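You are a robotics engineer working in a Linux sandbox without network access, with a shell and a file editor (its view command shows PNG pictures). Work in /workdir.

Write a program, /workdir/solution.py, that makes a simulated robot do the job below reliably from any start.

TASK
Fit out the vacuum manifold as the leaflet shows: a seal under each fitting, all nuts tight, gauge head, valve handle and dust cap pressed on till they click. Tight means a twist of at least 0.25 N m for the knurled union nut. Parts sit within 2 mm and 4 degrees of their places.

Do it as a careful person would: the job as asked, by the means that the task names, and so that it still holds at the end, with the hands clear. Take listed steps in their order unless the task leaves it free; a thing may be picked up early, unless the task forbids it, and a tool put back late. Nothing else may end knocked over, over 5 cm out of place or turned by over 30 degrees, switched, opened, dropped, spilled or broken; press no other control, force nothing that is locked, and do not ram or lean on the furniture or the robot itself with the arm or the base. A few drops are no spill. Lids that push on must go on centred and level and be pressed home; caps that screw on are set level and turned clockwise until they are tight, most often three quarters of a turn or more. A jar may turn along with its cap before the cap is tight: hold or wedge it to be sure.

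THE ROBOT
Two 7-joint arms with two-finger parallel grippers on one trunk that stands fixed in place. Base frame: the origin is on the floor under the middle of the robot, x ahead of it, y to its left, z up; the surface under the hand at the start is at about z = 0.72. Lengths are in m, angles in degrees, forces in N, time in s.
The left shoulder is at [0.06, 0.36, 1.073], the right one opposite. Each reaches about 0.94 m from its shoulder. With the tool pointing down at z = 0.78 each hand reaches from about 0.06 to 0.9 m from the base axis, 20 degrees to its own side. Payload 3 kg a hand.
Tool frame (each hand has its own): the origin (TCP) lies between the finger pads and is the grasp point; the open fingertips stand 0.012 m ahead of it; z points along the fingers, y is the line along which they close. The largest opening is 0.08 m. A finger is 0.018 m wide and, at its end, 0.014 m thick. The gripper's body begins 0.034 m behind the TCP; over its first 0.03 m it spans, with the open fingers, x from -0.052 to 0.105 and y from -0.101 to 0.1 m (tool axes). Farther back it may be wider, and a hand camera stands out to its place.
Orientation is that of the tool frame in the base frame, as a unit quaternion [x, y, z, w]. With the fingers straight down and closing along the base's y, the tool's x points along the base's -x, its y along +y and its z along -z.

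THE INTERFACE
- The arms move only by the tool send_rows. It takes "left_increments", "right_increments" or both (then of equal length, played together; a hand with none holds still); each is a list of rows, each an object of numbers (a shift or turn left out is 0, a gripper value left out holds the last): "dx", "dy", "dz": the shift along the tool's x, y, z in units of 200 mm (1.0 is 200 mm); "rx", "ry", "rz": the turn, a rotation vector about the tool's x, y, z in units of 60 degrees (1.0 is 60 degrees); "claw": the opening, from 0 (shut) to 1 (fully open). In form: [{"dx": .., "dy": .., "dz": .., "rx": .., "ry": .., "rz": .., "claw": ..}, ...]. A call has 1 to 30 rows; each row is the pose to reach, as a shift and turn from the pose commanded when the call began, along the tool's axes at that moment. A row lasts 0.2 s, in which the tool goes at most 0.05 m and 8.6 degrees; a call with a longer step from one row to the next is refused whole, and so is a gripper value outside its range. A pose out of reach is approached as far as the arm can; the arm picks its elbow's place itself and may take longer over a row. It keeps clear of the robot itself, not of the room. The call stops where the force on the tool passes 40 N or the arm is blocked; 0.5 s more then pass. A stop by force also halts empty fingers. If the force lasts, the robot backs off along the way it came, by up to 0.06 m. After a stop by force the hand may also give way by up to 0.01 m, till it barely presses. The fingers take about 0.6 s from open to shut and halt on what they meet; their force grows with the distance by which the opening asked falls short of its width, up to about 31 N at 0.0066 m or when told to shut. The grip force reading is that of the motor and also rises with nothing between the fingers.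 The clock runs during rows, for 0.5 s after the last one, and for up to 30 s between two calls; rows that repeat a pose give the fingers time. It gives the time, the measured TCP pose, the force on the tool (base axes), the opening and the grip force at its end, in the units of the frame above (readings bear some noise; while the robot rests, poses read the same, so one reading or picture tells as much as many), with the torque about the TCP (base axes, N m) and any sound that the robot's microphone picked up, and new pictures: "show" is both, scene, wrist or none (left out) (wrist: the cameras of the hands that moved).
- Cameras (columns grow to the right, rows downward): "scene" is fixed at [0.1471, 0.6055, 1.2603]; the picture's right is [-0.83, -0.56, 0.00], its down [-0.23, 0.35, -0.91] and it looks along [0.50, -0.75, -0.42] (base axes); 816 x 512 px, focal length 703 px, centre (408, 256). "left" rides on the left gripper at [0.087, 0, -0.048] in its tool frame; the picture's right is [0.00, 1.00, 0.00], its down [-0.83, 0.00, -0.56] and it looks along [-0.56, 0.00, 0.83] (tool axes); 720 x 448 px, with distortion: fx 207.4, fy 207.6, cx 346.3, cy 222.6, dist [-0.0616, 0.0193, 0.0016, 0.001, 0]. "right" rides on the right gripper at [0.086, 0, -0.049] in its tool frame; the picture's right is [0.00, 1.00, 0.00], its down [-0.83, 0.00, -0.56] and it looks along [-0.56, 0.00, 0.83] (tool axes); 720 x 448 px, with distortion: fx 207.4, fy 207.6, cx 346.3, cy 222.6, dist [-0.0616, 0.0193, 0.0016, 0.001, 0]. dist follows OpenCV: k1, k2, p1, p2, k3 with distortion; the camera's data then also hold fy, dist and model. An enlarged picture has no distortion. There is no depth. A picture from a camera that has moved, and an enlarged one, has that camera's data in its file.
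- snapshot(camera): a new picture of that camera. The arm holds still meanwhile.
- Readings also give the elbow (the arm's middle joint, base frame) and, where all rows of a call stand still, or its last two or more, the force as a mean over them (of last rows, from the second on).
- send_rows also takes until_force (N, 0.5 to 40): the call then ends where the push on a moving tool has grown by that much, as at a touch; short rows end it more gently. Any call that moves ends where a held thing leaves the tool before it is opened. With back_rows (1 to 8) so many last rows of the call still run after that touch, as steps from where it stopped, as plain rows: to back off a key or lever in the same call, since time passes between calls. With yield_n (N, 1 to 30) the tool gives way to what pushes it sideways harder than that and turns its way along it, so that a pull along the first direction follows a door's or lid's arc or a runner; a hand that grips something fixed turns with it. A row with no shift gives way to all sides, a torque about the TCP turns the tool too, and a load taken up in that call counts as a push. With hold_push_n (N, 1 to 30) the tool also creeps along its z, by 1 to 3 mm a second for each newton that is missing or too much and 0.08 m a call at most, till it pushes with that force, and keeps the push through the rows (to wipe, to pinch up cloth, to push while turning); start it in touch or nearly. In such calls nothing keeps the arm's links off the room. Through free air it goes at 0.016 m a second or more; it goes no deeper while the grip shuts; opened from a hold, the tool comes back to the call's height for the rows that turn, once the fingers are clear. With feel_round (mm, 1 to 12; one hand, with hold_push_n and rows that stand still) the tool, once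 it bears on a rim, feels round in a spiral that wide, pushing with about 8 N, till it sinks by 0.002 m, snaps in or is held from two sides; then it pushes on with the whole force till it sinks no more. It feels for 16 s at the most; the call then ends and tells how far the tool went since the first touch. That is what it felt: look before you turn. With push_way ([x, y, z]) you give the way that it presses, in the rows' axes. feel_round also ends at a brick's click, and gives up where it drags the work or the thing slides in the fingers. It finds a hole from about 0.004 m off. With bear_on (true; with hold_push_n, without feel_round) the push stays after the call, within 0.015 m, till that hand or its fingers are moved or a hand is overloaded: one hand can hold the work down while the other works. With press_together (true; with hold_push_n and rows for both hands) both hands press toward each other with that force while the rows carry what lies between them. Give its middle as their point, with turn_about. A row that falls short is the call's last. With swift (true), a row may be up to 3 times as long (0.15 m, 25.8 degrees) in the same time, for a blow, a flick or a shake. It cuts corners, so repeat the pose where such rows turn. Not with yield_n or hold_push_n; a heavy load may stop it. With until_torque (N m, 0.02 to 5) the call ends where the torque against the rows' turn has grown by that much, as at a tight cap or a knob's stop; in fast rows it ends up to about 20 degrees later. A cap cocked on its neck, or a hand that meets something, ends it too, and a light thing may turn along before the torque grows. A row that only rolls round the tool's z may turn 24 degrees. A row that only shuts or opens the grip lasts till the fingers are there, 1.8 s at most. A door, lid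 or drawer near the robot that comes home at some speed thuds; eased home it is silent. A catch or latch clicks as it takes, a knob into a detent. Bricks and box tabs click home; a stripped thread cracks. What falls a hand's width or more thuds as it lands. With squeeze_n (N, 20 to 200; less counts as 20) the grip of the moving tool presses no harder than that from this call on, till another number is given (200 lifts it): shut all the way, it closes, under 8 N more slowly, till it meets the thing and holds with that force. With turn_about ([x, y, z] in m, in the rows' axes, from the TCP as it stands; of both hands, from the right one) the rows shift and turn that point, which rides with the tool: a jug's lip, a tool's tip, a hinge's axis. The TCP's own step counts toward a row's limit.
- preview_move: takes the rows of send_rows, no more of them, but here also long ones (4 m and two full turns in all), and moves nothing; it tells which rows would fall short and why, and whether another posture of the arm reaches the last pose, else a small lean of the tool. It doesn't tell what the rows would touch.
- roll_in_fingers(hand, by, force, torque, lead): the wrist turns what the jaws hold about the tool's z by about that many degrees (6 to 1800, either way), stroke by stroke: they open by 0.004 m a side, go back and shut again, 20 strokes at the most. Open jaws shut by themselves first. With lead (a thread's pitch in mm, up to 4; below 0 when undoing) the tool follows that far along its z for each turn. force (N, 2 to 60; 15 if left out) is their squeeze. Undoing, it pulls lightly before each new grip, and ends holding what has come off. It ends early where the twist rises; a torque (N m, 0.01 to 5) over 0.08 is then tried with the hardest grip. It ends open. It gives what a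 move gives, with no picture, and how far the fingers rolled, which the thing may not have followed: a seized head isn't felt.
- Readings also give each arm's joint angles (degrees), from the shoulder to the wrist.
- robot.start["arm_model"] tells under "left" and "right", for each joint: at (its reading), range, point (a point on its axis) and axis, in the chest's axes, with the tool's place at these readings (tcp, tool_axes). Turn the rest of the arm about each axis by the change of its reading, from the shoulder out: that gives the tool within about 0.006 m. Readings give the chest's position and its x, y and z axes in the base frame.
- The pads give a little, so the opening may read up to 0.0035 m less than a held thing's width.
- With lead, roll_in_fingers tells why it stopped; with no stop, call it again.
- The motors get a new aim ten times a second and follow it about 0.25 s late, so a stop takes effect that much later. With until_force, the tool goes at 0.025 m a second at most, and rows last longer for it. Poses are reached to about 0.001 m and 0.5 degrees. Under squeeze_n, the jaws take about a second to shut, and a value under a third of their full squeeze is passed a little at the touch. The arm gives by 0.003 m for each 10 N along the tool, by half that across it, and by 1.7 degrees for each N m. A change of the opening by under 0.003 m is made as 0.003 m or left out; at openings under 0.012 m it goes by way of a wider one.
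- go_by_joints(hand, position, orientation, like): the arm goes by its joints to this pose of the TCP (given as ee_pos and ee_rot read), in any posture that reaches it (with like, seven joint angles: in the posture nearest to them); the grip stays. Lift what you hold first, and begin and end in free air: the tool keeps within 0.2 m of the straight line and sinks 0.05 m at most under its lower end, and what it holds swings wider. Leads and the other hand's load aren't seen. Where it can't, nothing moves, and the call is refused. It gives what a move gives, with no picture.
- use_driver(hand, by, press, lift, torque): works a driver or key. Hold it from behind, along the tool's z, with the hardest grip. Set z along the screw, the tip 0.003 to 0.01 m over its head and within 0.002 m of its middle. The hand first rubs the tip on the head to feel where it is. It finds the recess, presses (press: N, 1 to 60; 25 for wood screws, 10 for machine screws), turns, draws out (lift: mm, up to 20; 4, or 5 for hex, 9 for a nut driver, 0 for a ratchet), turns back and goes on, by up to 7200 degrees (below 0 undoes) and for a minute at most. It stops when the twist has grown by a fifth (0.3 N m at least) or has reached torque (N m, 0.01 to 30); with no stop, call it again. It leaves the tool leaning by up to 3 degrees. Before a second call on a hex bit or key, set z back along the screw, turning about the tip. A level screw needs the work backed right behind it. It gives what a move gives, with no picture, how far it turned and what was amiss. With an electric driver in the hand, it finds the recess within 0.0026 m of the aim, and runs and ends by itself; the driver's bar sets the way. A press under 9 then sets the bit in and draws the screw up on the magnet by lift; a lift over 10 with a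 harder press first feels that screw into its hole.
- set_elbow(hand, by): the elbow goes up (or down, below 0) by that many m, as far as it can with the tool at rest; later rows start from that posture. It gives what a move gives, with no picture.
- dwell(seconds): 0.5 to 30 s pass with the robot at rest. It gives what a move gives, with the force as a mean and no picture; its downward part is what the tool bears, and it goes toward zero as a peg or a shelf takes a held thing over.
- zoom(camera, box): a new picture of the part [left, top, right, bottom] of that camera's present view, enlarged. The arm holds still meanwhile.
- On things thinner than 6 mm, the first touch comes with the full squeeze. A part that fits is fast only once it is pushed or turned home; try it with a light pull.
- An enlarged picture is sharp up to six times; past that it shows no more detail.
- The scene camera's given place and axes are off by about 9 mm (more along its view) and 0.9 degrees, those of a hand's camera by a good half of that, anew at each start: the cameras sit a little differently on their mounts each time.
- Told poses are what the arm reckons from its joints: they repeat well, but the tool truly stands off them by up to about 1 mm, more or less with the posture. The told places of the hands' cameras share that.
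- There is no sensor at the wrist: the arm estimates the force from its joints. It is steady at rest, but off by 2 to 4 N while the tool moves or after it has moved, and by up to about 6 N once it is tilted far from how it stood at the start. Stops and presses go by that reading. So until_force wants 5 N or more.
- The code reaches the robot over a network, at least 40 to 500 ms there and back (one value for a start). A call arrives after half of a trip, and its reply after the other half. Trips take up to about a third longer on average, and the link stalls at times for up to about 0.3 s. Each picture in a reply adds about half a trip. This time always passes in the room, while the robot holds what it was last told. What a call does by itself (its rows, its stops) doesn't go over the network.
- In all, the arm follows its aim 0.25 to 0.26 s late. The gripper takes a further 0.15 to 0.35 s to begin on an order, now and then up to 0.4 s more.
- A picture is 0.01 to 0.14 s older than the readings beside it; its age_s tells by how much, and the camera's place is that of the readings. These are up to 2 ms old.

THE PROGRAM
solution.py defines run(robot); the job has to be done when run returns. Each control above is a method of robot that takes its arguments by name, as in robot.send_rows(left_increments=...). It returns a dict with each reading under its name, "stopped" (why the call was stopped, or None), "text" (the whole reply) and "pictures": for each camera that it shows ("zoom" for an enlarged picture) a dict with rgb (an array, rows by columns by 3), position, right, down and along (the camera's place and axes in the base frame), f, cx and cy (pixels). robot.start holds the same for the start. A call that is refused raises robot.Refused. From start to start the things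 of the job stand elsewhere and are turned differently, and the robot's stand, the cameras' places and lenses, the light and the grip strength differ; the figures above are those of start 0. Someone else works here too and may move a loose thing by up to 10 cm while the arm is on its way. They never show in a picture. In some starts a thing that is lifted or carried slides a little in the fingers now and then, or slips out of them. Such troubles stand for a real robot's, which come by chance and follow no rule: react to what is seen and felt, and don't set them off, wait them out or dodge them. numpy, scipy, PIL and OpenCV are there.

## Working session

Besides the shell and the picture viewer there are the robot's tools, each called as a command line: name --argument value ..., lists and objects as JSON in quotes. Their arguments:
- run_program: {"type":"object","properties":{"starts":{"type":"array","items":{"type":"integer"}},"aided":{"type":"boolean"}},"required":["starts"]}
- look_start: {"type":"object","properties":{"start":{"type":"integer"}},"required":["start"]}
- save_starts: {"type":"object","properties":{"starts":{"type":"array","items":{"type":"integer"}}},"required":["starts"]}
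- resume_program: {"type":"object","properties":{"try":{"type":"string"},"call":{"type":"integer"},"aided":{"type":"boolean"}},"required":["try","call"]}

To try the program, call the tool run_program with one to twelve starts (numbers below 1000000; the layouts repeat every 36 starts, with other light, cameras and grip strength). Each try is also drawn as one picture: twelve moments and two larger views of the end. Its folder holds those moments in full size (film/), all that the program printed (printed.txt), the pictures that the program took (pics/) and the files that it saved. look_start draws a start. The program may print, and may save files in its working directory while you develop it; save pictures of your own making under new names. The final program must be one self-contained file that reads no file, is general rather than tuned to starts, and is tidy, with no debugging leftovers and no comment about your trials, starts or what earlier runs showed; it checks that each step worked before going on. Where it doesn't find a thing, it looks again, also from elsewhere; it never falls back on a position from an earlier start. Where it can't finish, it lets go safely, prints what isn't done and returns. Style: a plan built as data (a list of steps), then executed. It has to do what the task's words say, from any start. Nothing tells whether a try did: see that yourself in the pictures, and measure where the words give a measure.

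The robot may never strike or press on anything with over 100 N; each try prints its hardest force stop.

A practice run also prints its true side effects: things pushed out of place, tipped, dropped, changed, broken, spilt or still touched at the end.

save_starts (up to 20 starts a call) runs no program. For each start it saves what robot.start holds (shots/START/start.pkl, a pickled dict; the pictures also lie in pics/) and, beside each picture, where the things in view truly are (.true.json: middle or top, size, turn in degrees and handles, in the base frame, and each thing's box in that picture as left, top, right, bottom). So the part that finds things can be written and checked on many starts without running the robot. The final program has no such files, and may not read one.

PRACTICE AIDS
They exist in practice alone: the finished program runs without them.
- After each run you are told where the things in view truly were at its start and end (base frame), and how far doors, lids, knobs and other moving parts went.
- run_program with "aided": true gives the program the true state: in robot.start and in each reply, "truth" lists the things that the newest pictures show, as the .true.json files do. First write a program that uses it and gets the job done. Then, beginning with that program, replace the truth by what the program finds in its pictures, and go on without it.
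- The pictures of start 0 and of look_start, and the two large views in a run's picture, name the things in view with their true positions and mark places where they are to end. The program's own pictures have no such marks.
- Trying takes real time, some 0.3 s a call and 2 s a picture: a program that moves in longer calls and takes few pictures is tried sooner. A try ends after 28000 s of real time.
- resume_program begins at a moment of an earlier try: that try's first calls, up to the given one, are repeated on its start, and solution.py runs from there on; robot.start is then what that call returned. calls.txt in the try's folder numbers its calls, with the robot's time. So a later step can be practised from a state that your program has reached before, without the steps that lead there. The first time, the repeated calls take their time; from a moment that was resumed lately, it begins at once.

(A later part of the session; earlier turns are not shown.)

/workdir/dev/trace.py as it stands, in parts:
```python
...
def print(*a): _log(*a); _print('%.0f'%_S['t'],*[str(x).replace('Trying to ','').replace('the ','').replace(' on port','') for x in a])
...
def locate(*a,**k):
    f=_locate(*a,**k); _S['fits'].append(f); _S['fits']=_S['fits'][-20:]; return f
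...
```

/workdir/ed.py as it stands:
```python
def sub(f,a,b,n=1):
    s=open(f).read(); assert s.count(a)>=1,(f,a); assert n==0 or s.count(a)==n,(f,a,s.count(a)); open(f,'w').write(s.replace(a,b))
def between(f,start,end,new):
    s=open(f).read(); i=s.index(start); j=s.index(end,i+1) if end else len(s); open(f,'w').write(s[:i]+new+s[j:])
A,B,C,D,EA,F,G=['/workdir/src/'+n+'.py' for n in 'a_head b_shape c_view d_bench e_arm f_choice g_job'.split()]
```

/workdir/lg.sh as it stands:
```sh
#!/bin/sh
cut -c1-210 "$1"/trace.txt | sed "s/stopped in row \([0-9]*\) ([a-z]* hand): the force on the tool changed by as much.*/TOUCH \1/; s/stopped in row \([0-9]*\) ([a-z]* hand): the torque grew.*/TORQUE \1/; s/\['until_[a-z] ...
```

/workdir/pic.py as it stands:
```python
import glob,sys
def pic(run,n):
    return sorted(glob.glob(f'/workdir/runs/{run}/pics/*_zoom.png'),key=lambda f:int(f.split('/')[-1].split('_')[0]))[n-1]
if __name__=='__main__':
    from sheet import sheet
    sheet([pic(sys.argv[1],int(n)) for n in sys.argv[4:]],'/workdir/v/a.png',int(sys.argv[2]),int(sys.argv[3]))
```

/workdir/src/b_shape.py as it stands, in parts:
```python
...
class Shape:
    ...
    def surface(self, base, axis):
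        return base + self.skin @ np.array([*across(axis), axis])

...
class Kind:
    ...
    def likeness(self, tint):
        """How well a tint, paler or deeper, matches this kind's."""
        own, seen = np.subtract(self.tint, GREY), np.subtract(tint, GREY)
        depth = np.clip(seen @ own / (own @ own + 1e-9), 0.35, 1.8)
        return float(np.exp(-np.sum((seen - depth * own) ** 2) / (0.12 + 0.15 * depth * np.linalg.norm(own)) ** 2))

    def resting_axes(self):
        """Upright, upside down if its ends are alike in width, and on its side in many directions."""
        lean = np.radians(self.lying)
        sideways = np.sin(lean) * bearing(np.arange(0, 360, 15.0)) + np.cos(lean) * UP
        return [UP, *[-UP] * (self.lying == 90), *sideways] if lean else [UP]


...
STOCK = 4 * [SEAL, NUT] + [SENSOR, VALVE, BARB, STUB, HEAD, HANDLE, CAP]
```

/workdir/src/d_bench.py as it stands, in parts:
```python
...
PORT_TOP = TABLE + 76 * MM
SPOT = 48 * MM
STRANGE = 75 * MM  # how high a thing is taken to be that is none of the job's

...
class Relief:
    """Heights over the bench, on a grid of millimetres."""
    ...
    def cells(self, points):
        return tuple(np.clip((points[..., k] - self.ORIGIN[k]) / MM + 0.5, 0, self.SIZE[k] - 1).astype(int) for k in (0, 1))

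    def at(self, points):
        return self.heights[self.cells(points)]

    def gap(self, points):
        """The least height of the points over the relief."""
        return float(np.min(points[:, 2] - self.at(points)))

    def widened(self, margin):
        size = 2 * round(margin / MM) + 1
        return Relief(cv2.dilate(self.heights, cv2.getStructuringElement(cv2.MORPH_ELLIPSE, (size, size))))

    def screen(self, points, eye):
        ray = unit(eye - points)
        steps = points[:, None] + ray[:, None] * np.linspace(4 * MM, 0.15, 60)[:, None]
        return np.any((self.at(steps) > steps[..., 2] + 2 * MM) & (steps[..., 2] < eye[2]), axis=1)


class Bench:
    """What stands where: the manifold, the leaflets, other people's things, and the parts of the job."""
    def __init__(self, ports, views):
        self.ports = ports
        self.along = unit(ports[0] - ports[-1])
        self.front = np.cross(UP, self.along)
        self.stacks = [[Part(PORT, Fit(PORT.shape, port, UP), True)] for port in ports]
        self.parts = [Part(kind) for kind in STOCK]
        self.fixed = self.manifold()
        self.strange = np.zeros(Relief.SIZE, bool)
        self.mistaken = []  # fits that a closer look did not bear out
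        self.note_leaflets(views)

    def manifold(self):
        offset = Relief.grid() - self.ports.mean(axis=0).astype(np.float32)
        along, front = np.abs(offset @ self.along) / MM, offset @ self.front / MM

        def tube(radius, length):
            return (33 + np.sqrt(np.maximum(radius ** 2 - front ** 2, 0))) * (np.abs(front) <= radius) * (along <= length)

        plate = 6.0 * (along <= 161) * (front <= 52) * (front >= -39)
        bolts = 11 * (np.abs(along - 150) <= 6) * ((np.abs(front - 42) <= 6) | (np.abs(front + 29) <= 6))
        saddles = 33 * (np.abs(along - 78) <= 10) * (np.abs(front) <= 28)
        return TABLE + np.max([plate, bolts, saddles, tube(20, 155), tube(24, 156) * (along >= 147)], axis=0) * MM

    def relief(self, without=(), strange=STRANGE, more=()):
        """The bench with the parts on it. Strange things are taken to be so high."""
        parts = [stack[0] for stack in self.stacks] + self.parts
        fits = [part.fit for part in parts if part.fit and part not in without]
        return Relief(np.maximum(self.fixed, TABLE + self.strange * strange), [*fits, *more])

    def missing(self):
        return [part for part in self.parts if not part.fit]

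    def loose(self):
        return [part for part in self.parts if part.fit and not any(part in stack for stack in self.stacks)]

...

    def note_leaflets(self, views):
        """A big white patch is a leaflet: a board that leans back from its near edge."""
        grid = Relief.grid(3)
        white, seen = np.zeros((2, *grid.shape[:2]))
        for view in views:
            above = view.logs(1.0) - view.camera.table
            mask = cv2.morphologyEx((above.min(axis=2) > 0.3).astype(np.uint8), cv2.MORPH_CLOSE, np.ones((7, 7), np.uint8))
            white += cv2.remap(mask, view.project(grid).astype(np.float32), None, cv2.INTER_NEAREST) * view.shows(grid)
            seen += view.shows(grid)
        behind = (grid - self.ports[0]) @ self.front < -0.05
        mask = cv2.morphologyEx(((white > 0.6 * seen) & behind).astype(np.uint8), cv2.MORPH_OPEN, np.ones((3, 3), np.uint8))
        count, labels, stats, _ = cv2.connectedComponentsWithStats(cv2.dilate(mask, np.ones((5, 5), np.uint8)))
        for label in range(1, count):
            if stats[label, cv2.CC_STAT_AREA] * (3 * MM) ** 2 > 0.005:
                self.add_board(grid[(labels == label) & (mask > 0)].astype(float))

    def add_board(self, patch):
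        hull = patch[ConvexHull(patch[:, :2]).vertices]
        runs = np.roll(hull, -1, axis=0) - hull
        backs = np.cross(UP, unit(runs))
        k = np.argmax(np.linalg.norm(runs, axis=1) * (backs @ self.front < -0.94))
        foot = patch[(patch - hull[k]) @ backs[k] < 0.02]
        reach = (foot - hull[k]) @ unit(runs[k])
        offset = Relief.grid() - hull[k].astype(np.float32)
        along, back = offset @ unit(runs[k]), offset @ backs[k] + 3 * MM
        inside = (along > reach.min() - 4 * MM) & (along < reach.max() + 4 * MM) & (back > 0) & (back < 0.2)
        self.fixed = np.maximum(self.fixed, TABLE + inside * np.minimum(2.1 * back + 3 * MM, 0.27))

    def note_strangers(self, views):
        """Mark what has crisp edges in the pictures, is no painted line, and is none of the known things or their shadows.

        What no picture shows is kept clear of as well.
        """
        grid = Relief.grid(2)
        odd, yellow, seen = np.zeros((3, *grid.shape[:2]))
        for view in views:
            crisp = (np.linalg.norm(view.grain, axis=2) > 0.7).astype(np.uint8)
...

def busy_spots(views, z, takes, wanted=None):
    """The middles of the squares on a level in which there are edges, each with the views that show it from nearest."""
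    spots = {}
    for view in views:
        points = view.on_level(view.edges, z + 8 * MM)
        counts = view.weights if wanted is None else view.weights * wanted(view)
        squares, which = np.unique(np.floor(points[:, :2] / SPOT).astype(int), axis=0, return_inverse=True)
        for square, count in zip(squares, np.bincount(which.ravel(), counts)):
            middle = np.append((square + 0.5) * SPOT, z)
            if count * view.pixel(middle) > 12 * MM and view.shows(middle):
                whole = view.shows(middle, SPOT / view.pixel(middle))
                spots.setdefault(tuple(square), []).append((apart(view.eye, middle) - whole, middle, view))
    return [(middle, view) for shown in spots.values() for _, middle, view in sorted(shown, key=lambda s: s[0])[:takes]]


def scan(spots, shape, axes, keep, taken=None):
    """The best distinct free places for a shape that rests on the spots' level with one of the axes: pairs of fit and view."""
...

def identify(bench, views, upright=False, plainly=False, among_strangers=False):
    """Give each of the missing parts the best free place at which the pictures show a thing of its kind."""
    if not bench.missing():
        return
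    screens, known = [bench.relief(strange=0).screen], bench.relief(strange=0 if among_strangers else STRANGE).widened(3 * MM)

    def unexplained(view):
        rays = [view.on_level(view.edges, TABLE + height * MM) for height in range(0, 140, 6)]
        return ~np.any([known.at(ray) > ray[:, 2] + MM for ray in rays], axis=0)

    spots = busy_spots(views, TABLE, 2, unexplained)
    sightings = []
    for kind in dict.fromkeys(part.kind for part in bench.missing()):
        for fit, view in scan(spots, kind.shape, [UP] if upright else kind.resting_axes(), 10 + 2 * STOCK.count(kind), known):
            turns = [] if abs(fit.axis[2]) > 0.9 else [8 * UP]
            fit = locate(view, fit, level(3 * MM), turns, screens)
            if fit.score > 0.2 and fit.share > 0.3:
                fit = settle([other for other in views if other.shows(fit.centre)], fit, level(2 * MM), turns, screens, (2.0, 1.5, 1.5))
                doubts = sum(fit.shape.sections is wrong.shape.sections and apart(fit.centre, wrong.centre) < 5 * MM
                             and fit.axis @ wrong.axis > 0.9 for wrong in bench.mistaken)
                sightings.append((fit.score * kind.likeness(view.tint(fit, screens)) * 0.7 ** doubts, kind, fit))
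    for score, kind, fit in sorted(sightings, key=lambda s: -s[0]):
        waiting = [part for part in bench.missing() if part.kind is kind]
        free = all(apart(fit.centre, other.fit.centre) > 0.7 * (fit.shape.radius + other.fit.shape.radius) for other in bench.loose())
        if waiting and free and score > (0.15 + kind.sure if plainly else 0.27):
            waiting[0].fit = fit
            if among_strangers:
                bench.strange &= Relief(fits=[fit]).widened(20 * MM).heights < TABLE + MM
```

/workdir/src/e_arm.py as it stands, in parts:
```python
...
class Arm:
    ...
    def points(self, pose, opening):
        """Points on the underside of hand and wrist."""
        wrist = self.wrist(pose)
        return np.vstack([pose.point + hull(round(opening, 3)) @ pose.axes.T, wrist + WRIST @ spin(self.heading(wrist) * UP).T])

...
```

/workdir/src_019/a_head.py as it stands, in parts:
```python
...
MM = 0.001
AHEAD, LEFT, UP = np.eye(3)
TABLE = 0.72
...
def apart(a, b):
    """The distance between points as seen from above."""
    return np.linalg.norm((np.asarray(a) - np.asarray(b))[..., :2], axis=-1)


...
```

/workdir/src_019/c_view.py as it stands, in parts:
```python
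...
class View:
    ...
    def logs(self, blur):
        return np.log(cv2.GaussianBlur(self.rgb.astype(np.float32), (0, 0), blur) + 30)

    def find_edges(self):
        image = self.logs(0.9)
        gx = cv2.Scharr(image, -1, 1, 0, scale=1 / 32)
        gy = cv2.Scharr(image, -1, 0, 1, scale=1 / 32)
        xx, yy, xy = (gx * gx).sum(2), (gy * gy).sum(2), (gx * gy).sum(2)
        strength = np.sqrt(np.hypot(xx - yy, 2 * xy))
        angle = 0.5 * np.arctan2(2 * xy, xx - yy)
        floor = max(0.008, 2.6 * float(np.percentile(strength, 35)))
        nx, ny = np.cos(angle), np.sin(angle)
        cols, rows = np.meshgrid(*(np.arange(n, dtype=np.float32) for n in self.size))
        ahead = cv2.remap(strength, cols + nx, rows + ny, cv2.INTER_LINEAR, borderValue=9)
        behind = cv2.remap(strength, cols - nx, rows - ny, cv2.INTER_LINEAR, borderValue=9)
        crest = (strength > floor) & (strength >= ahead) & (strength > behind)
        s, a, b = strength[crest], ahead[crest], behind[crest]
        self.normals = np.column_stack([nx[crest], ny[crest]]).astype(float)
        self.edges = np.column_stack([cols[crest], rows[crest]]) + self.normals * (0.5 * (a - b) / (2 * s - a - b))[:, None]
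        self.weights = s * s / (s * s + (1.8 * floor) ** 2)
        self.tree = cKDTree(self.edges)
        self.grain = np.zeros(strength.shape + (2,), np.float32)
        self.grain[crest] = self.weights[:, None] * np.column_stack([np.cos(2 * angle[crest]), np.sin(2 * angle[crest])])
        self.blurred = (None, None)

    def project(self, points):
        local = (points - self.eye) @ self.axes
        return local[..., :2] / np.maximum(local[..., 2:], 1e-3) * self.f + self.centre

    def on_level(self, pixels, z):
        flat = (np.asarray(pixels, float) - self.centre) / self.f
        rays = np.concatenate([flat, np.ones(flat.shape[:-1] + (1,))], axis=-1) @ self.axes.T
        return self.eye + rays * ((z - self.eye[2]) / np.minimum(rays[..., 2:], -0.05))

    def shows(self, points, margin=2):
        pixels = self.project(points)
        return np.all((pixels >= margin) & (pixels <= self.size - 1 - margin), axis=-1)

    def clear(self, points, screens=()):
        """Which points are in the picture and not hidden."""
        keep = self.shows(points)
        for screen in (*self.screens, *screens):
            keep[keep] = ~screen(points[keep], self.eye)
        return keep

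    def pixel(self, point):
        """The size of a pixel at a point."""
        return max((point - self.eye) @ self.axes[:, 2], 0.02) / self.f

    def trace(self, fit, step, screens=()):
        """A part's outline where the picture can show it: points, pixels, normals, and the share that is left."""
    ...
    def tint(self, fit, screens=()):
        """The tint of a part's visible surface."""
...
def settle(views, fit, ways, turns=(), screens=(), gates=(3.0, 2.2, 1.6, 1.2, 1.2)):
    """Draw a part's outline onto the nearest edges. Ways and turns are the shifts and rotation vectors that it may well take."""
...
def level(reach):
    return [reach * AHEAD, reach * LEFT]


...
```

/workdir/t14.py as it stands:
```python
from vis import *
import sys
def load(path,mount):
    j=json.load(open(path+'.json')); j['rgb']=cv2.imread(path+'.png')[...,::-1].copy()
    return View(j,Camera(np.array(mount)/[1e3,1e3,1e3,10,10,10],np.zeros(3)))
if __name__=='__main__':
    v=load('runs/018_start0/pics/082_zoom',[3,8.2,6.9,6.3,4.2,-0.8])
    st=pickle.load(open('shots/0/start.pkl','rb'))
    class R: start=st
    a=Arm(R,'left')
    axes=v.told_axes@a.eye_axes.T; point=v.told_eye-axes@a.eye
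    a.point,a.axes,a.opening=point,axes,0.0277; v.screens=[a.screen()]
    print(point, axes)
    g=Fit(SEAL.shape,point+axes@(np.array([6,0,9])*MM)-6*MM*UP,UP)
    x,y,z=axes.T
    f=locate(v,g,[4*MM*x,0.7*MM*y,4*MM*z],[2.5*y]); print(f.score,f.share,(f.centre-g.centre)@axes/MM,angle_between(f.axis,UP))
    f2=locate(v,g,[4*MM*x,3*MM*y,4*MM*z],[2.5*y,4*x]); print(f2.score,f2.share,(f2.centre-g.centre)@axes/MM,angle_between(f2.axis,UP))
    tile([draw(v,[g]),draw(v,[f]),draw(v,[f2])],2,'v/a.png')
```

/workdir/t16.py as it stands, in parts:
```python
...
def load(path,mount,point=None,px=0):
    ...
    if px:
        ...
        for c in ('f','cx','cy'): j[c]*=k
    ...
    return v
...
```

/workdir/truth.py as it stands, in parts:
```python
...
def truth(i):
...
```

```bash
cd /workdir; cat > e1.py <<'E'
from ed import *
sub(C,'''        self.blurred = (None, None)

''','''        self.crest, self.blurred = crest, (None, None)

    def only(self, wanted):
        """This view with only some of its edges."""
        view = copy.copy(self)
        view.grain, view.weights, view.blurred = self.grain.copy(), self.weights * wanted, (None, None)
        view.grain[self.crest] *= wanted[:, None]
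        return view

''')
sub(D,'def busy_spots(views, z, takes, wanted=None):','def busy_spots(views, z, takes):')
sub(D,'''        counts = view.weights if wanted is None else view.weights * wanted(view)
''','')
sub(D,'np.bincount(which.ravel(), counts)','np.bincount(which.ravel(), view.weights * (view.weights > 0.5))')
between(D,'def identify(',None,'''def identify(bench, views, upright=False, plainly=False, among_strangers=False):
    """Give each of the missing parts the best free place at which the pictures show a thing of its kind."""
    if not bench.missing():
        return
    screens, known = [bench.relief(strange=0).screen], bench.relief(strange=0 if among_strangers else STRANGE).widened(3 * MM)
    known.heights[known.heights < TABLE + 7 * MM] = TABLE

    def unexplained(view):
        rays = [view.on_level(view.edges, TABLE + height * MM) for height in range(0, 140, 6)]
        return view.only(~np.any([known.at(ray) > ray[:, 2] + MM for ray in rays], axis=0))

    whole = {unexplained(view): view for view in views}
    spots, sightings = busy_spots(whole, TABLE, 2), []
    for kind in dict.fromkeys(part.kind for part in bench.missing()):
        for fit, bare in scan(spots, kind.shape, [UP] if upright else kind.resting_axes(), 10 + 2 * STOCK.count(kind), known):
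            view, turns = whole[bare], [] if abs(fit.axis[2]) > 0.9 else [8 * UP]
            fit = locate(view, bench.on_plate(fit), level(4 * MM), turns, screens)
            if fit.score > 0.2 and fit.share > 0.3:
                fit = settle([other for other in views if other.shows(fit.centre)], fit, level(2 * MM), turns, screens, (2.0, 1.5, 1.5))
                doubts = sum(fit.shape.sections is wrong.shape.sections and apart(fit.centre, wrong.centre) < 5 * MM
                             and fit.axis @ wrong.axis > 0.9 for wrong in bench.mistaken) + 0.6 * (fit.axis[2] < -0.9)
                sightings.append((fit.score * kind.likeness(view.tint(fit, screens)) * 0.7 ** doubts, kind, fit))
    for score, kind, fit in sorted(sightings, key=lambda s: -s[0]):
        waiting = [part for part in bench.missing() if part.kind is kind]
        free = all(apart(fit.centre, other.fit.centre) > 0.7 * (fit.shape.radius + other.fit.shape.radius) for other in bench.loose())
        if waiting and free and score > (0.15 + kind.sure if plainly else 0.27):
            waiting[0].fit = fit
            if among_strangers:
                bench.strange &= Relief(fits=[fit]).widened(20 * MM).heights < TABLE + MM
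''')
sub(D,'''    def missing(self):''','''    def on_plate(self, fit):
        """A fit on the table, raised if it lies on the manifold's base plate."""
        rise = min(PLATE, -Relief(self.fixed).gap(fit.shape.surface(fit.base, fit.axis)))
        return replace(fit, base=fit.base + rise * UP)

    def missing(self):''')
sub(D,'SPOT = 48 * MM\n','PLATE = 6 * MM\nSPOT = 48 * MM\n')
sub(D,'plate = 6.0 * (along','plate = PLATE / MM * (along')
sub(D,'known.heights < TABLE + 7 * MM','known.heights < TABLE + PLATE + MM')
E
python3 e1.py; cat > t22.py <<'E'
# survey benchmark on recorded pictures
from t18 import *
import os
note=Bench.note_leaflets
def survey_views(run):
    l=[x for x in open(f'runs/{run}/trace.txt') if ' survey [' in x][0]
    ms=[np.array([float(v) for v in s.split('])')[0].split(',')]) for s in l.split('array([')[1:]]
    vs=[load(pic(run,n)[:-4],ms[n>6]) for n in range(1,10)]
    tb=[np.median([v.logs(1.0)[::4,::4] for v in g],axis=(0,1,2)) for g in (vs[:6],vs[6:])]
    for n,v in enumerate(vs): v.camera.table=tb[n>5]
    return vs
if __name__=='__main__':
  for run in sys.argv[1:]:
    vs=survey_views(run); P=pickle.load(open(f'runs/{run}/bench.pkl','rb'))['P']; t=time.time()
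    b=Bench(P,vs); got=[]
    for _ in range(2): identify(b,vs,upright=True); got.append(len(b.loose()))
    T=truth(int(run.split('start')[1])%36); bad=[]
    for p in b.loose():
        e=min(apart(c,p.fit.base) for n,c,_ in T if K[n] is p.kind)
        if e>0.006: bad.append((p.kind.name,p.fit.base[:2].round(2),round(p.fit.score,2)))
    print(run,got,'low',[(p.kind.name.split()[-1],round(p.fit.score,2)) for p in b.loose() if p.fit.score<0.45],'BAD',bad,'%.0fs'%(time.time()-t),flush=True)
E
(python3 t22.py 019_start8 019_start12 019_start13 019_start15 019_start16 019_start18 019_start19 > v/o1 &  python3 t22.py 019_start20 019_start21 019_start22 019_start25 019_start31 020_start26 020_start27 > v/o2; wait); cat v/o1 v/o2
```

```text
019_start8 [15, 15] low [('handle', 0.44)] BAD [] 13s
019_start12 [15, 15] low [('nut', 0.43), ('cap', 0.45)] BAD [] 12s
019_start13 [15, 15] low [('nut', 0.4)] BAD [] 13s
019_start15 [15, 15] low [('nut', 0.45), ('nut', 0.42), ('nut', 0.42), ('nut', 0.42), ('valve', 0.4), ('stub', 0.41)] BAD [] 13s
019_start16 [15, 15] low [('nut', 0.4), ('seal', 0.42), ('nut', 0.39), ('seal', 0.42), ('nut', 0.39), ('tube', 0.41), ('valve', 0.4), ('barb', 0.45), ('handle', 0.39)] BAD [] 12s
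019_start18 [15, 15] low [('seal', 0.4), ('nut', 0.42), ('valve', 0.42), ('handle', 0.43)] BAD [] 12s
019_start19 [15, 15] low [('nut', 0.43), ('tube', 0.34), ('barb', 0.43), ('stub', 0.41), ('handle', 0.31), ('cap', 0.42)] BAD [] 12s
019_start20 [15, 15] low [('handle', 0.43)] BAD [] 12s
019_start21 [15, 15] low [('nut', 0.44)] BAD [] 12s
019_start22 [15, 15] low [('nut', 0.41), ('nut', 0.4), ('nut', 0.34), ('tube', 0.41), ('handle', 0.43)] BAD [] 12s
019_start25 [15, 15] low [('nut', 0.36), ('seal', 0.4), ('nut', 0.36), ('seal', 0.41), ('nut', 0.29), ('tube', 0.44), ('valve', 0.33), ('stub', 0.29), ('head', 0.34), ('handle', 0.34), ('cap', 0.42)] BAD [] 12s
019_start31 [15, 15] low [('nut', 0.43), ('nut', 0.42), ('seal', 0.45), ('nut', 0.41), ('tube', 0.45), ('stub', 0.44), ('handle', 0.42)] BAD [] 13s
020_start26 [15, 15] low [('seal', 0.44), ('nut', 0.45), ('seal', 0.45), ('nut', 0.44), ('seal', 0.45), ('nut', 0.42), ('seal', 0.4), ('nut', 0.41), ('tube', 0.38), ('valve', 0.35), ('barb', 0.42), ('handle', 0.31), ('cap', 0.37)] BAD [] 13s
020_start27 [15, 15] low [('nut', 0.45)] BAD [] 12s
```

```bash
cd /workdir; cat > t23.py <<'E'
from t22 import *
import t22
G_=identify.__globals__; loc=G_['locate']; stl=G_['settle']; rec=[]
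def settle2(views,fit,*a,**k):
    f=stl(views,fit,*a,**k)
    if len(a)==4 and a[3]==(2.0,1.5,1.5): rec.append((fit,f,views))
    return f
G_['settle']=settle2
for run in sys.argv[1:]:
    vs=survey_views(run); P=pickle.load(open(f'runs/{run}/bench.pkl','rb'))['P']; b=Bench(P,vs); rec.clear(); identify(b,vs,upright=True)
    T=truth(int(run.split('start')[1])%36); good={};bad=[]
    for f1,f2,views in rec:
        kind=next(k for k in STOCK if k.shape.sections is f1.shape.sections)
        v=min(views,key=lambda v:apart(v.eye,f2.base)); L=kind.likeness(v.tint(f2))
        d=[(apart(c,f2.base),K[n] is kind,i) for i,(n,c,_) in enumerate(T)]; e,same,i=min(d)
        if e<0.004 and same: good[i]=max(good.get(i,(0,)),(f2.score*L,f1.score*L,L,kind.name.split()[-1]))
        elif e>0.02: bad.append((f2.score*L,f1.score*L,L,kind.name.split()[-1],f2.base[1]))
    fm=lambda r:'%s %.2f/%.2f(%.1f)'%(r[3],r[0],r[1],r[2])+(' y%.2f'%r[4] if len(r)>4 else '')
    print(run,'TRUE',[fm(r) for r in sorted(good.values())[:4]],'\n      FALSE',[fm(r) for r in sorted(bad)[::-1][:3]],flush=True)
E
(python3 t23.py 019_start25 019_start19 019_start8 > v/o1 &  python3 t23.py 020_start26 019_start22 019_start16 > v/o2; wait); cat v/o1 v/o2; python3 pic.py 019_start25 2 700 2 5
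```

```text
019_start25 TRUE ['nut 0.25/0.31(0.7)', 'nut 0.27/0.36(0.9)', 'stub 0.27/0.42(0.9)', 'handle 0.30/0.33(0.9)'] 
      FALSE ['seal 0.36/0.31(0.9) y0.44', 'tube 0.17/0.20(0.9) y0.32', 'nut 0.12/0.12(0.6) y0.40']
019_start19 TRUE ['handle 0.30/0.30(1.0)', 'tube 0.32/0.37(0.9)', 'stub 0.38/0.53(0.9)', 'nut 0.42/0.49(1.0)'] 
      FALSE ['seal 0.17/0.19(0.8) y0.32', 'handle 0.00/0.00(0.0) y0.37', 'seal 0.00/0.00(0.0) y0.38']
019_start8 TRUE ['seal 0.34/0.35(0.6)', 'handle 0.40/0.42(0.9)', 'nut 0.42/0.43(0.9)', 'stub 0.43/0.50(0.9)'] 
      FALSE ['handle 0.22/0.22(0.8) y0.33', 'seal 0.19/0.29(0.8) y0.33', 'tube 0.18/0.24(1.0) y0.30']
020_start26 TRUE ['handle 0.29/0.28(0.9)', 'valve 0.30/0.42(0.8)', 'seal 0.30/0.35(0.8)', 'tube 0.37/0.41(1.0)'] 
      FALSE ['seal 0.22/0.27(1.0) y0.38', 'seal 0.18/0.21(0.9) y0.32', 'tube 0.12/0.14(0.6) y0.35']
019_start22 TRUE ['nut 0.31/0.42(0.9)', 'tube 0.34/0.46(0.8)', 'nut 0.40/0.48(1.0)', 'handle 0.40/0.43(0.9)'] 
      FALSE ['seal 0.19/0.32(0.9) y0.33', 'seal 0.19/0.25(0.9) y-0.17', 'seal 0.07/0.13(0.4) y0.38']
019_start16 TRUE ['handle 0.37/0.40(0.9)', 'tube 0.37/0.45(0.9)', 'seal 0.37/0.43(0.9)', 'nut 0.38/0.49(1.0)'] 
      FALSE ['seal 0.33/0.28(0.9) y0.44', 'seal 0.27/0.20(1.0) y0.33', 'handle 0.24/0.23(0.9) y0.33']
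```

View /workdir/v/a.png

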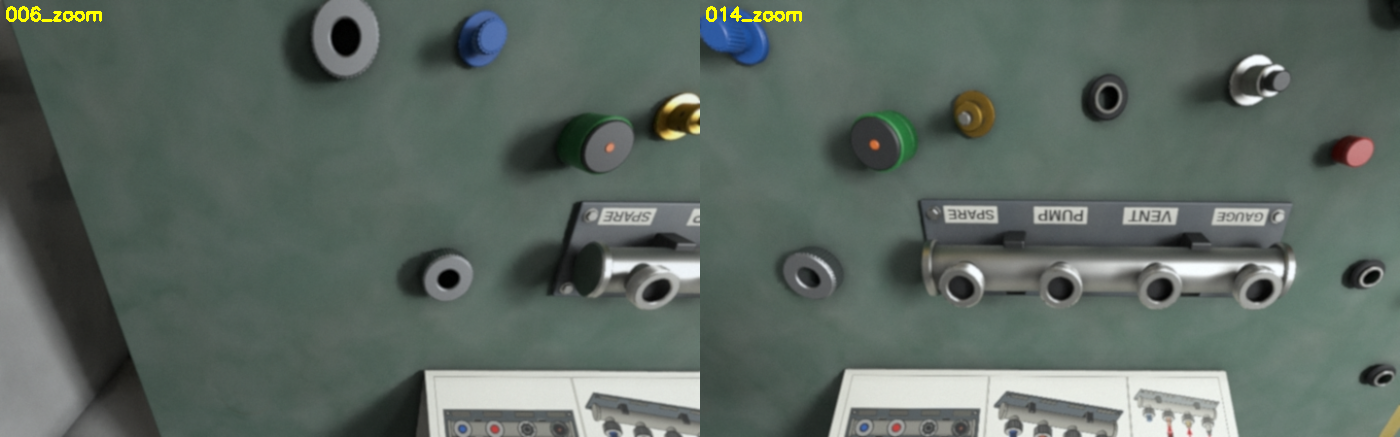

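```bash
cd /workdir; cat > e1.py <<'E'
from ed import *
sub(D,'''        self.strange = np.zeros(Relief.SIZE, bool)
        self.mistaken = []  # fits that a closer look did not bear out
        self.note_leaflets(views)
''','''        self.mistaken = []  # fits that a closer look did not bear out
        self.note_leaflets(views)
        self.note_lines(views)
''')
between(D,'    def note_leaflets','    def add_board','''    def note_leaflets(self, views):
        """A big white patch is a leaflet: a board that leans back from its near edge."""
        def white(view):
            return closed((view.logs(1.0) - view.camera.table).min(axis=2) > 0.3, 7, 7)

        grid = Relief.grid(3)
        mask = opened((vote(views, grid, white) > 0.6) & ((grid - self.ports[0]) @ self.front < -0.05), 3, 3)
        count, labels, stats, _ = cv2.connectedComponentsWithStats(cv2.dilate(mask, np.ones((5, 5), np.uint8)))
        for label in range(1, count):
            if stats[label, cv2.CC_STAT_AREA] * (3 * MM) ** 2 > 0.005:
                self.add_board(grid[(labels == label) & (mask > 0)].astype(float))

''')
between(D,'    def note_strangers','def busy_spots','''    def note_lines(self, views):
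        """Find the yellow lines between workplaces. Till more is known, all that is well beyond one is strange."""
        def yellow(view):
            red, _, blue = (view.logs(1.0) - view.camera.table).transpose(2, 0, 1)
            return red - blue > 0.25

        grid = Relief.grid(2)
        self.paint = opened(closed(vote(views, grid, yellow) > 0.3, 31, 1), 101, 1)
        lines, side = grid[0, self.paint.any(axis=0), 1], Relief.grid()[..., 1]
        self.strange = ((side > lines.min(initial=np.inf, where=lines > self.ports[0][1]) + 0.06)
                        | (side < lines.max(initial=-np.inf, where=lines < self.ports[-1][1]) - 0.06))

    def note_strangers(self, views):
        """Mark what has crisp edges, is no painted line, and is none of the known things or their shadows; and what is unseen."""
        def crisp(view):
            edges = closed(np.linalg.norm(view.grain, axis=2) > 0.7, 13, 13)
            _, labels, stats, _ = cv2.connectedComponentsWithStats(1 - edges, connectivity=4)
            return (labels == 0) | (stats[labels, cv2.CC_STAT_AREA] * view.pixel(view.on_level(view.size / 2, TABLE)) ** 2 < 0.008)

        grid, relief = Relief.grid(2), self.relief(strange=0).widened(14 * MM)
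        odd = vote(views, grid, crisp)
        mask = (odd > 0.6) & (relief.heights[::2, ::2] < TABLE + MM) & (cv2.dilate(self.paint, np.ones((7, 7), np.uint8)) == 0)
        for view in views:
            mask[mask] = ~(view.shows(grid[mask]) & relief.screen(grid[mask], view.eye))
        _, labels, stats, _ = cv2.connectedComponentsWithStats(opened(mask, 6, 6))
        mask = (labels > 0) & (stats[labels, cv2.CC_STAT_AREA] * (2 * MM) ** 2 > (25 * MM) ** 2)
        self.strange, unseen = (cells.repeat(2, axis=0).repeat(2, axis=1) for cells in (mask, odd < 0))
        self.fixed = np.maximum(self.fixed, TABLE + unseen * STRANGE)


def opened(mask, *size):
    return cv2.morphologyEx(mask.astype(np.uint8), cv2.MORPH_OPEN, np.ones(size, np.uint8))


def closed(mask, *size):
    return cv2.morphologyEx(mask.astype(np.uint8), cv2.MORPH_CLOSE, np.ones(size, np.uint8))


def vote(views, points, marks):
    """For each point, the share of the views of it that mark its pixel; below zero where none shows it."""
    marked, seen = np.zeros((2, *points.shape[:-1]))
    for view in views:
        shown = view.shows(points)
        marked += cv2.remap(marks(view).astype(np.uint8), view.project(points).astype(np.float32), None, cv2.INTER_NEAREST) * shown
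        seen += shown
    return np.where(seen > 0, marked / np.maximum(seen, 1), -1)


''')
E
python3 e1.py; cat > t24.py <<'E'
from t22 import *
for run in sys.argv[1:]:
    vs=survey_views(run); P=pickle.load(open(f'runs/{run}/bench.pkl','rb'))['P']; b=Bench(P,vs); i=int(run.split('start')[1])%36
    ys=Relief.grid(2)[0,b.paint.any(axis=0),1]; T=truth(i)
    print(run,'line %.3f..%.3f'%(ys.min(),ys.max()) if len(ys) else None,'port0 y %.3f'%P[0][1],'max part %.3f'%max(c[1] for n,c,_ in T),'strange from %.3f'%Relief.grid()[b.strange][:,1].min(),flush=True)
print([round(max(c[1] for n,c,_ in truth(i)),2) for i in range(36)])
E
python3 t24.py 019_start8 019_start12 019_start13 019_start15 019_start16 019_start18 019_start19 019_start20 019_start21 019_start22 019_start25 019_start31 020_start26 020_start27
```

```text
019_start8 line 0.218..0.236 port0 y -0.032 max part 0.241 strange from 0.279
019_start12 line 0.216..0.234 port0 y -0.032 max part 0.128 strange from 0.277
019_start13 line 0.216..0.234 port0 y -0.032 max part 0.170 strange from 0.277
019_start15 line 0.214..0.232 port0 y -0.034 max part 0.211 strange from 0.275
019_start16 line 0.214..0.234 port0 y -0.033 max part 0.246 strange from 0.275
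019_start18 line 0.218..0.236 port0 y -0.033 max part 0.183 strange from 0.279
019_start19 line 0.162..0.184 port0 y -0.085 max part 0.126 strange from 0.223
019_start20 line 0.218..0.236 port0 y -0.031 max part 0.175 strange from 0.279
019_start21 line 0.216..0.234 port0 y -0.033 max part 0.229 strange from 0.277
019_start22 line 0.216..0.234 port0 y -0.031 max part 0.169 strange from 0.277
019_start25 line 0.218..0.236 port0 y -0.032 max part 0.232 strange from 0.279
019_start31 line 0.214..0.234 port0 y -0.033 max part 0.207 strange from 0.275
020_start26 line 0.216..0.236 port0 y -0.032 max part 0.213 strange from 0.277
020_start27 line 0.218..0.236 port0 y -0.032 max part 0.205 strange from 0.279
[np.float64(0.24), np.float64(0.23), np.float64(0.22), np.float64(0.15), np.float64(0.21), np.float64(0.17), np.float64(0.16), np.float64(0.21), np.float64(0.24), np.float64(0.23), np.float64(0.19), np.float64(0.14), np.float64(0.13), np.float64(0.17), np.float64(0.24), np.float64(0.21), np.float64(0.25), np.float64(0.23), np.float64(0.18), np.float64(0.13), np.float64(0.18), np.float64(0.23), np.float64(0.17), np.float64(0.08), np.float64(0.09), np.float64(0.23), np.float64(0.21), np.float64(0.2), np.float64(0.18), np.float64(0.25), np.float64(0.22), np.float64(0.21), np.float64(0.24), np.float64(0.14), np.float64(0.2), np.float64(0.17)]
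```

```bash
cd /workdir; cat > st.py <<'E'
import re,sys,glob
for f in sorted(sum((glob.glob(f'runs/{a}*/trace.txt') for a in sys.argv[1:]),[])):
    t=open(f).read(); o=[]
    for k,p in (('insp',r"inspect #\d+ \['([\d.]+)'"),('load',r'load #\d+ ([\d.]+)'),('pile',r'pile #\d+ ([\d.]+)'),('conf',r'confirm #\d+ ([\d.]+)')):
        v=sorted(map(float,re.findall(p,t))); o.append('%s %s ~%s'%(k,v[:3],v[len(v)//2] if v else ''))
    print(f.split('/')[1],*o,'strain',re.findall(r'strain ([-\d.]+)',t),'turned',[round(float(x)) for x in re.findall(r'turned ([\d.]+)',t)])
E
python3 st.py 019 | sed "s/'//g"; ./lg.sh runs/019_start25 | grep -B8 -A12 "not to be made out" | head -40;  ./lg.sh runs/019_start20 | grep -B16 -A3 "does not go on"
```

```text
019_start12 insp [0.44, 0.55, 0.55] ~0.62 load [0.37, 0.4, 0.45] ~0.62 pile [0.35, 0.35, 0.37] ~0.49 conf [0.43, 0.56, 0.62] ~0.67 strain [0.63, 0.80, 0.41, 0.89] turned [957, 956, 937, 971]
019_start13 insp [0.09, 0.43, 0.52] ~0.58 load [0.46, 0.5, 0.57] ~0.64 pile [0.34, 0.4, 0.41] ~0.45 conf [0.33, 0.56, 0.65] ~0.7 strain [0.77, 0.70, 0.69, 0.97] turned [947, 972, 936, 926]
019_start15 insp [0.04, 0.41, 0.53] ~0.64 load [0.43, 0.45, 0.49] ~0.58 pile [0.31, 0.37, 0.4] ~0.52 conf [0.4, 0.59, 0.62] ~0.68 strain [0.60, 0.74, 0.77, 0.75] turned [967, 935, 970, 920]
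019_start16 insp [0.43, 0.46, 0.48] ~0.56 load [0.36, 0.53, 0.54] ~0.59 pile [0.33, 0.35, 0.37] ~0.44 conf [0.42, 0.54, 0.56] ~0.62 strain [0.78, 0.62, 0.56, 0.13, 0.58] turned [971, 943, 945, 1140]
019_start18 insp [0.34, 0.4, 0.42] ~0.62 load [0.32, 0.49, 0.5] ~0.63 pile [0.36, 0.37, 0.39] ~0.45 conf [0.28, 0.62, 0.65] ~0.67 strain [0.56, 0.78, 0.81, 0.87] turned [924, 923, 947, 940]
019_start19 insp [0.14, 0.17, 0.56] ~0.65 load [0.49, 0.52, 0.59] ~0.6 pile [0.42, 0.5, 0.52] ~0.52 conf [0.5, 0.7, 0.71] ~0.71 strain [] turned []
019_start20 insp [0.37, 0.43, 0.46] ~0.68 load [0.4, 0.42, 0.43] ~0.58 pile [0.34, 0.35, 0.38] ~0.52 conf [0.42, 0.63, 0.64] ~0.68 strain [0.30, 0.50, 0.65, 0.52, 0.41] turned [974, 935, 976, 930]
019_start21 insp [0.15, 0.54, 0.56] ~0.6 load [0.54, 0.55, 0.56] ~0.56 pile [0.52, 0.55, 0.55] ~0.55 conf [0.67, 0.7, 0.7] ~0.7 strain [] turned []
019_start22 insp [0.35, 0.35, 0.48] ~0.55 load [0.49, 0.51, 0.51] ~0.64 pile [0.36, 0.37, 0.38] ~0.44 conf [0.36, 0.64, 0.65] ~0.68 strain [0.74, 0.47, 0.42, 0.38] turned [946, 961, 1260, 929]
019_start25 insp [0.19, 0.34, 0.46] ~0.53 load [0.17, 0.35, 0.46] ~0.56 pile [0.17, 0.28, 0.3] ~0.45 conf [0.35, 0.5, 0.56] ~0.63 strain [0.53, 0.50, 0.71, 0.80] turned [954, 931, 982, 939]
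019_start31 insp [0.32, 0.52, 0.53] ~0.64 load [0.46, 0.5, 0.5] ~0.59 pile [0.35, 0.38, 0.38] ~0.48 conf [0.34, 0.59, 0.61] ~0.66 strain [0.52, 0.51, 0.45, 0.45] turned [965, 950, 929, 925]
019_start8 insp [0.51, 0.54, 0.61] ~0.62 load [0.42, 0.47] ~0.47 pile [0.54, 0.56] ~0.56 conf [0.64, 0.68] ~0.68 strain [] turned []
 247.4 recognised [('seal', ([579.7, -235.9, 720. ]), ([0., 0., 1.]), '0.45', 'err [0.7 1.1 -1. ] tilt 9')]
 247.4 searched; missing pic 37
 251.0 recheck #38 ['0.38/1.0'] 
 251.0 carry seal [579.7 -235.9 720. ] ax [0. 0. 1.] r y20 l0 c0.4 > r y0 l-0 c0.0 held [6. 0. 9.] call 129
 256.3 inspect #39 ['0.19', '0.53'] (([579.1, -235.8, 719.9]), 8) err [-0.1 1.4 -1. ] tilt 9
 263.6 send r n1 z 734.9 yaw 20 e [-0.2 -0. 0.1] f [1. -0.6 -1.1] tz 0.01 w 27.6 
 268.6 load #40 0.17 sh 0.91 moved [0. 0. 0.] turn 0.0 err [13.9 2.2 -10.5] tilt 9
 268.6 pile #40 0.17 sh 0.91 [9.8 1.6 3.2] None
 268.6 Trying to set the seal on port SPARE: the seal is not to be made out in the fingers.
 277.5 send r n16 z 734.9 yaw 40 e [-1. 0.5 5.2] f [1.4 -0.2 -0.9] tz 0.12 w 27.6 TOUCH 15
 279.0 send r n1 z 734.7 yaw 40 e [0.9 -0.7 -0.2] f [1.1 0. -1.3] tz 0.04 w 39.5 
 280.1 STEP set the seal on port SPARE call 145
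 284.3 recheck #41 ['0.38/1.0'] 
 284.3 carry seal [530. -165. 720.] ax [0. 0. 1.] r y70 l0 c0.1 > r y-10 l-0 c0.0 held [0. 0. 9.] call 149
 289.4 inspect #42 ['0.56', '0.58'] (([527.6, -165.3, 720. ]), 0) err [-1.4 0.7 0. ] tilt 0
 294.8 send r n1 z 735.1 yaw 70 e [0.6 -0.2 0.1] f [0.6 -0.2 0.5] tz 0.04 w 28.0 
 303.2 load #43 0.55 sh 0.88 moved [1.2 0.6 0.4] turn 0.4 err [-0.7 0.8 0. ] tilt 0
 303.2 pile #44 0.51 sh 0.90 [1. 0.2 0. ] seat z 807.5
 309.9 send r n5 z 807.9 yaw -10 e [0.4 -0. 4.4] f [0.5 0. -0.7] tz 0.08 w 28.0 TOUCH 5
 311.5 send r n1 z 808.0 yaw -10 e [-0.6 -0.8 0.1] f [0.4 -0.1 -0.8] tz 0.14 w 39.9 
 312.6 confirm #45 0.63 sh 1.00 [1.1 0.5 -0.3] tilt 0.2 err [-0.6 1.1 -0.3] tilt 0
 193.2 recheck #27 []
 193.2 carry seal [617.5 49.8 720. ] ax [0. 0. 1.] r y0 l0 c0.0 > r y0 l-0 c0.0 held [0. 0. 9.] call 87
 197.6 inspect #28 ['0.69', '0.71'] (([618. , 50.4, 720. ]), 0) err [0. 1.4 0. ] tilt 0
 201.2 send r n1 z 734.4 yaw 0 e [-0.5 0.2 -0.6] f [0.1 0.6 0.7] tz 0.03 w 28.7 
 208.1 load #29 0.52 sh 0.89 moved [1.1 0.9 -0.7] turn 1.3 err [-1.2 1.3 0.3] tilt 1
 208.1 pile #30 0.53 sh 0.73 [0.6 -0.2 0. ] seat z 805.7
 213.1 send r n5 z 809.2 yaw 0 e [-0.2 0.2 7.5] f [-0.1 -0.3 0.2] tz 0.10 w 28.6 TOUCH 5
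 214.1 load #31 0.60 sh 0.89 moved [-0.6 0.6 -0.1] turn -2.3 err [-0.7 2.2 0.3] tilt 3
 214.1 pile #32 0.53 sh 0.76 [0.7 0. 0. ] seat z 805.6
 220.3 send r n5 z 808.9 yaw 0 e [-0.1 0.1 7.3] f [0.9 0.6 1.5] tz -0.05 w 28.3 TOUCH 5
 221.3 load #33 0.64 sh 0.88 moved [-0.3 -0.2 0.3] turn -1.3 err [-0. 1.7 0.6] tilt 2
 221.3 pile #34 0.52 sh 0.68 [0.4 -0.1 0. ] seat z 805.9
 228.7 send r n5 z 808.8 yaw 0 e [0.2 0.4 6.9] f [0. 0. 1.] tz 0.12 w 28.3 TOUCH 5
 229.7 load #35 0.63 sh 0.89 moved [-0.4 0. 0.1] turn -0.0 err [-0.3 2.1 0.1] tilt 0
 229.7 pile #36 0.52 sh 0.67 [0.5 -0. 0. ] seat z 806.0
 237.6 send r n5 z 808.9 yaw 0 e [0.4 0.2 6.9] f [-0.6 0.7 0.3] tz -0.06 w 28.3 TOUCH 4
 238.6 Trying to set the seal on port VENT: the seal does not go on.
 247.2 send r n16 z 734.5 yaw 10 e [1.9 0.5 6.5] f [0. 0.9 0.7] tz -0.12 w 28.5 TOUCH 16
 248.7 send r n1 z 734.4 yaw 10 e [-0.1 -0.1 -0.1] f [0. 0.8 0.3] tz 0.03 w 39.5 
 249.7 STEP set the seal on port VENT call 130
```

```bash
cd /workdir; ./lg.sh runs/019_start22 | grep -B34 "turned 1260" | cut -c1-130; ./lg.sh runs/019_start16 | grep -B24 "turned 1140" | cut -c1-130
```

```text
 564.0 carry union nut [544.2 -278.7 720. ] ax [0. 0. 1.] r y0 l0 c0.0 > r y0 l-0 c0.0 held [0. 0. 16.6] call 393
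 567.6 inspect #77 ['0.53', '0.63'] (([544.1, -278.7, 720. ]), 0) err [0.1 0.3 0.4] tilt 0
 571.0 send r n1 z 747.9 yaw 0 e [0.1 0.3 -0.1] f [-0.6 1.3 0.8] tz -0.16 w 44.8 
 577.0 load #78 0.74 sh 0.92 moved [0.8 0.1 -0.7] turn 0.1 err [-1.5 0.5 0.4] tilt 0
 577.0 pile #79 0.46 sh 0.86 [1.5 -0.5 0. ] seat z 820.5
 583.2 send r n7 z 820.9 yaw 0 e [-0.4 -0.3 4.4] f [-1.8 1.6 0.6] tz -0.16 w 44.1 TOUCH 7
 584.5 send r n1 z 821.0 yaw 0 e [0.1 -0.1 0.1] f [-1.1 1.4 1. ] tz -0.14 w 56.0 
 585.3 confirm #80 0.64 sh 0.75 [-0. -0.8 0.7] tilt 0.1 err [-0.8 0.9 1.4] tilt 0
 585.3 STEP tighten the union nut on port PUMP call 409
 598.8 send r n1 z 820.3 yaw 192 e [0.1 -1.7 0.3] f [-0.9 -0.9 2.1] tz 0.12 w 45.0 
 602.3 send r n15 z 819.6 yaw -60 e [1.1 -1.6 -0.4] f [2.1 -1.1 0.2] tz 0.06 w 45.0 
 603.8 send r n1 z 819.6 yaw -60 e [1. -1.6 -0.4] f [-1.9 1.8 0.4] tz 0.04 w 55.1 
 610.5 send r n1 z 820.4 yaw 192 e [0.5 -1.8 0.4] f [1.5 -2.2 0. ] tz -0.11 w 44.5 
 614.1 send r n15 z 819.8 yaw -60 e [0.5 -0.5 -0.2] f [3.5 0.4 -0.3] tz 0.12 w 43.9 
 615.7 send r n1 z 819.9 yaw -60 e [0.5 -0.4 -0.1] f [-1.2 2.1 -0.4] tz -0.03 w 55.9 
 622.3 send r n1 z 820.4 yaw 192 e [-0.2 -1.8 0.4] f [-2.6 -1.6 1.1] tz -0.06 w 44.8 
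 625.9 send r n15 z 820.1 yaw -60 e [0.9 -1.2 0.1] f [2.8 -2.1 -0.8] tz 0.11 w 44.5 
 627.3 send r n1 z 819.9 yaw -60 e [0.9 -1.2 -0.1] f [-0.4 1.2 -1.5] tz -0.05 w 55.3 
 633.9 send r n1 z 820.4 yaw 192 e [-0.1 -1.8 0.4] f [-1. -2.2 -0.5] tz 0.14 w 44.6 
 637.5 send r n15 z 819.9 yaw -60 e [-0. 0.6 -0.1] f [3.3 4.3 -0.8] tz 0.21 w 44.6 
 639.5 send r n1 z 819.9 yaw -60 e [-0. 0.6 -0.1] f [-0.2 1.4 -0.4] tz -0.07 w 55.7 
 646.2 send r n1 z 820.0 yaw 192 e [-0.5 -1.9 0. ] f [-2.2 -1.1 -0.2] tz -0.07 w 43.7 
 651.5 send r n15 z 819.9 yaw -60 e [-0. 0.5 -0.1] f [1.6 3. -0.2] tz 0.26 w 44.6 
 652.5 send r n1 z 819.7 yaw -60 e [-0.8 -0.4 -0.3] f [0.1 1.3 -0.2] tz -0.15 w 55.7 
 659.1 send r n1 z 820.1 yaw 192 e [-0.3 -1.7 0.1] f [-1.6 -1.1 1.7] tz -0.07 w 43.9 
 659.9 send r n1 z 820.1 yaw 189 e [-0. -1.6 0.1] f [-1.6 -1.8 1.8] tz 0.39 w 44.1 
 660.8 send r n1 z 820.1 yaw 186 e [-0.1 -1.5 0.1] f [-1.5 -2.6 2.2] tz 0.23 w 44.3 
 661.5 send r n1 z 820.1 yaw 183 e [0.5 -1.7 0.1] f [0.1 -3.2 0.4] tz 0.30 w 44.5 
 662.3 send r n1 z 820.1 yaw 180 e [0.2 -1.6 0.1] f [-1.6 -3.4 -1.3] tz 0.24 w 44.6 
 663.1 send r n1 z 820.0 yaw 177 e [-0.3 -1.5 0. ] f [-0.4 -2.3 0.6] tz 0.17 w 44.5 
 663.9 send r n1 z 820.0 yaw 174 e [-0. -1.4 0. ] f [-1.9 -2.8 0.7] tz 0.04 w 44.3 
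 665.1 send r n1 z 820.0 yaw 174 e [-0.6 -0.6 0. ] f [-1.9 0.5 -0.1] tz -0.03 w 55.3 
 665.1 strain 0.42
 665.9 confirm #81 0.68 sh 0.76 [1.2 -0.5 0.8] tilt 0.5 err [0.5 1.3 1.2] tilt 0
 665.9 turned 1260.0
 824.9 send r n7 z 813.9 yaw 123 e [-0.7 2. -0.1] f [-1. 1. 0.3] tz 0.09 w 44.5 TORQUE 4
 826.3 send r n1 z 813.9 yaw 123 e [0.6 -1.1 0. ] f [-0.1 -0.8 0.2] tz 0.18 w 55.5 
 831.1 send r n1 z 814.2 yaw 150 e [1.1 -0.1 0.2] f [5. 1. 0.4] tz 0.17 w 44.8 
 832.0 send r n1 z 814.3 yaw 147 e [0.2 0.4 0.3] f [2.6 3.8 0.2] tz 0.35 w 44.8 
 833.0 send r n1 z 814.2 yaw 144 e [0.7 0.1 0.2] f [2. 1.8 0.9] tz 0.46 w 45.2 
 833.9 send r n1 z 814.2 yaw 141 e [0.6 0.2 0.2] f [1. 2.9 0.9] tz 0.46 w 45.2 
 834.8 send r n1 z 814.3 yaw 138 e [0.8 0.1 0.3] f [0.3 2.9 1.6] tz 0.42 w 45.2 
 835.7 send r n1 z 814.3 yaw 135 e [0.4 0.4 0.3] f [-0.7 4.5 0.3] tz 0.23 w 44.8 
 836.6 send r n1 z 814.3 yaw 132 e [1. -0.2 0.3] f [3. 3.9 0.2] tz 0.08 w 44.5 
 838.0 send r n1 z 814.3 yaw 132 e [0.1 -1. 0.3] f [0.4 0.7 0.2] tz 0.33 w 55.5 
 838.0 strain 0.13
 842.5 send r n1 z 814.2 yaw 150 e [0.4 0. 0.2] f [-0.5 2.3 1.1] tz 0.21 w 44.8 
 844.2 send r n7 z 814.2 yaw 123 e [1.5 -0.9 0.2] f [5.3 -0.4 0.3] tz 0.32 w 44.5 TORQUE 4
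 845.7 send r n1 z 813.8 yaw 123 e [-1.3 1.1 -0.4] f [1.6 0.2 0.1] tz 0.07 w 55.5 
 850.3 send r n1 z 814.2 yaw 150 e [-1.1 1.1 0.2] f [3.1 2.4 1.1] tz 0.10 w 44.8 
 851.2 send r n1 z 814.2 yaw 147 e [-1.2 1.2 0.2] f [1.3 -0.1 1.4] tz 0.56 w 44.8 
 852.1 send r n1 z 814.0 yaw 144 e [-1.4 1.3 0. ] f [1.3 0.7 0.7] tz 0.63 w 45.2 
 853.0 send r n1 z 813.9 yaw 141 e [-1.3 1.5 -0.1] f [1.1 0.9 0.7] tz 0.31 w 45.2 
 853.9 send r n1 z 813.9 yaw 138 e [-1. 1.4 -0.1] f [1.8 2. 0.4] tz 0.32 w 45.2 
 854.9 send r n1 z 813.9 yaw 135 e [-0.9 1.5 -0.1] f [2.5 1.9 0.6] tz 0.25 w 44.8 
 855.8 send r n1 z 814.1 yaw 132 e [-0.7 1.6 0.1] f [2.1 1.1 0.2] tz -0.01 w 44.5 
 857.1 send r n1 z 814.2 yaw 132 e [-1.9 1.4 0.2] f [1.2 0.7 0.3] tz 0.05 w 55.5 
 857.1 strain 0.58
 858.0 confirm #81 0.62 sh 0.77 [0.4 -0.3 0.3] tilt 0.1 err [-0.2 -0.1 0.7] tilt 0
 858.0 turned 1140.0
```

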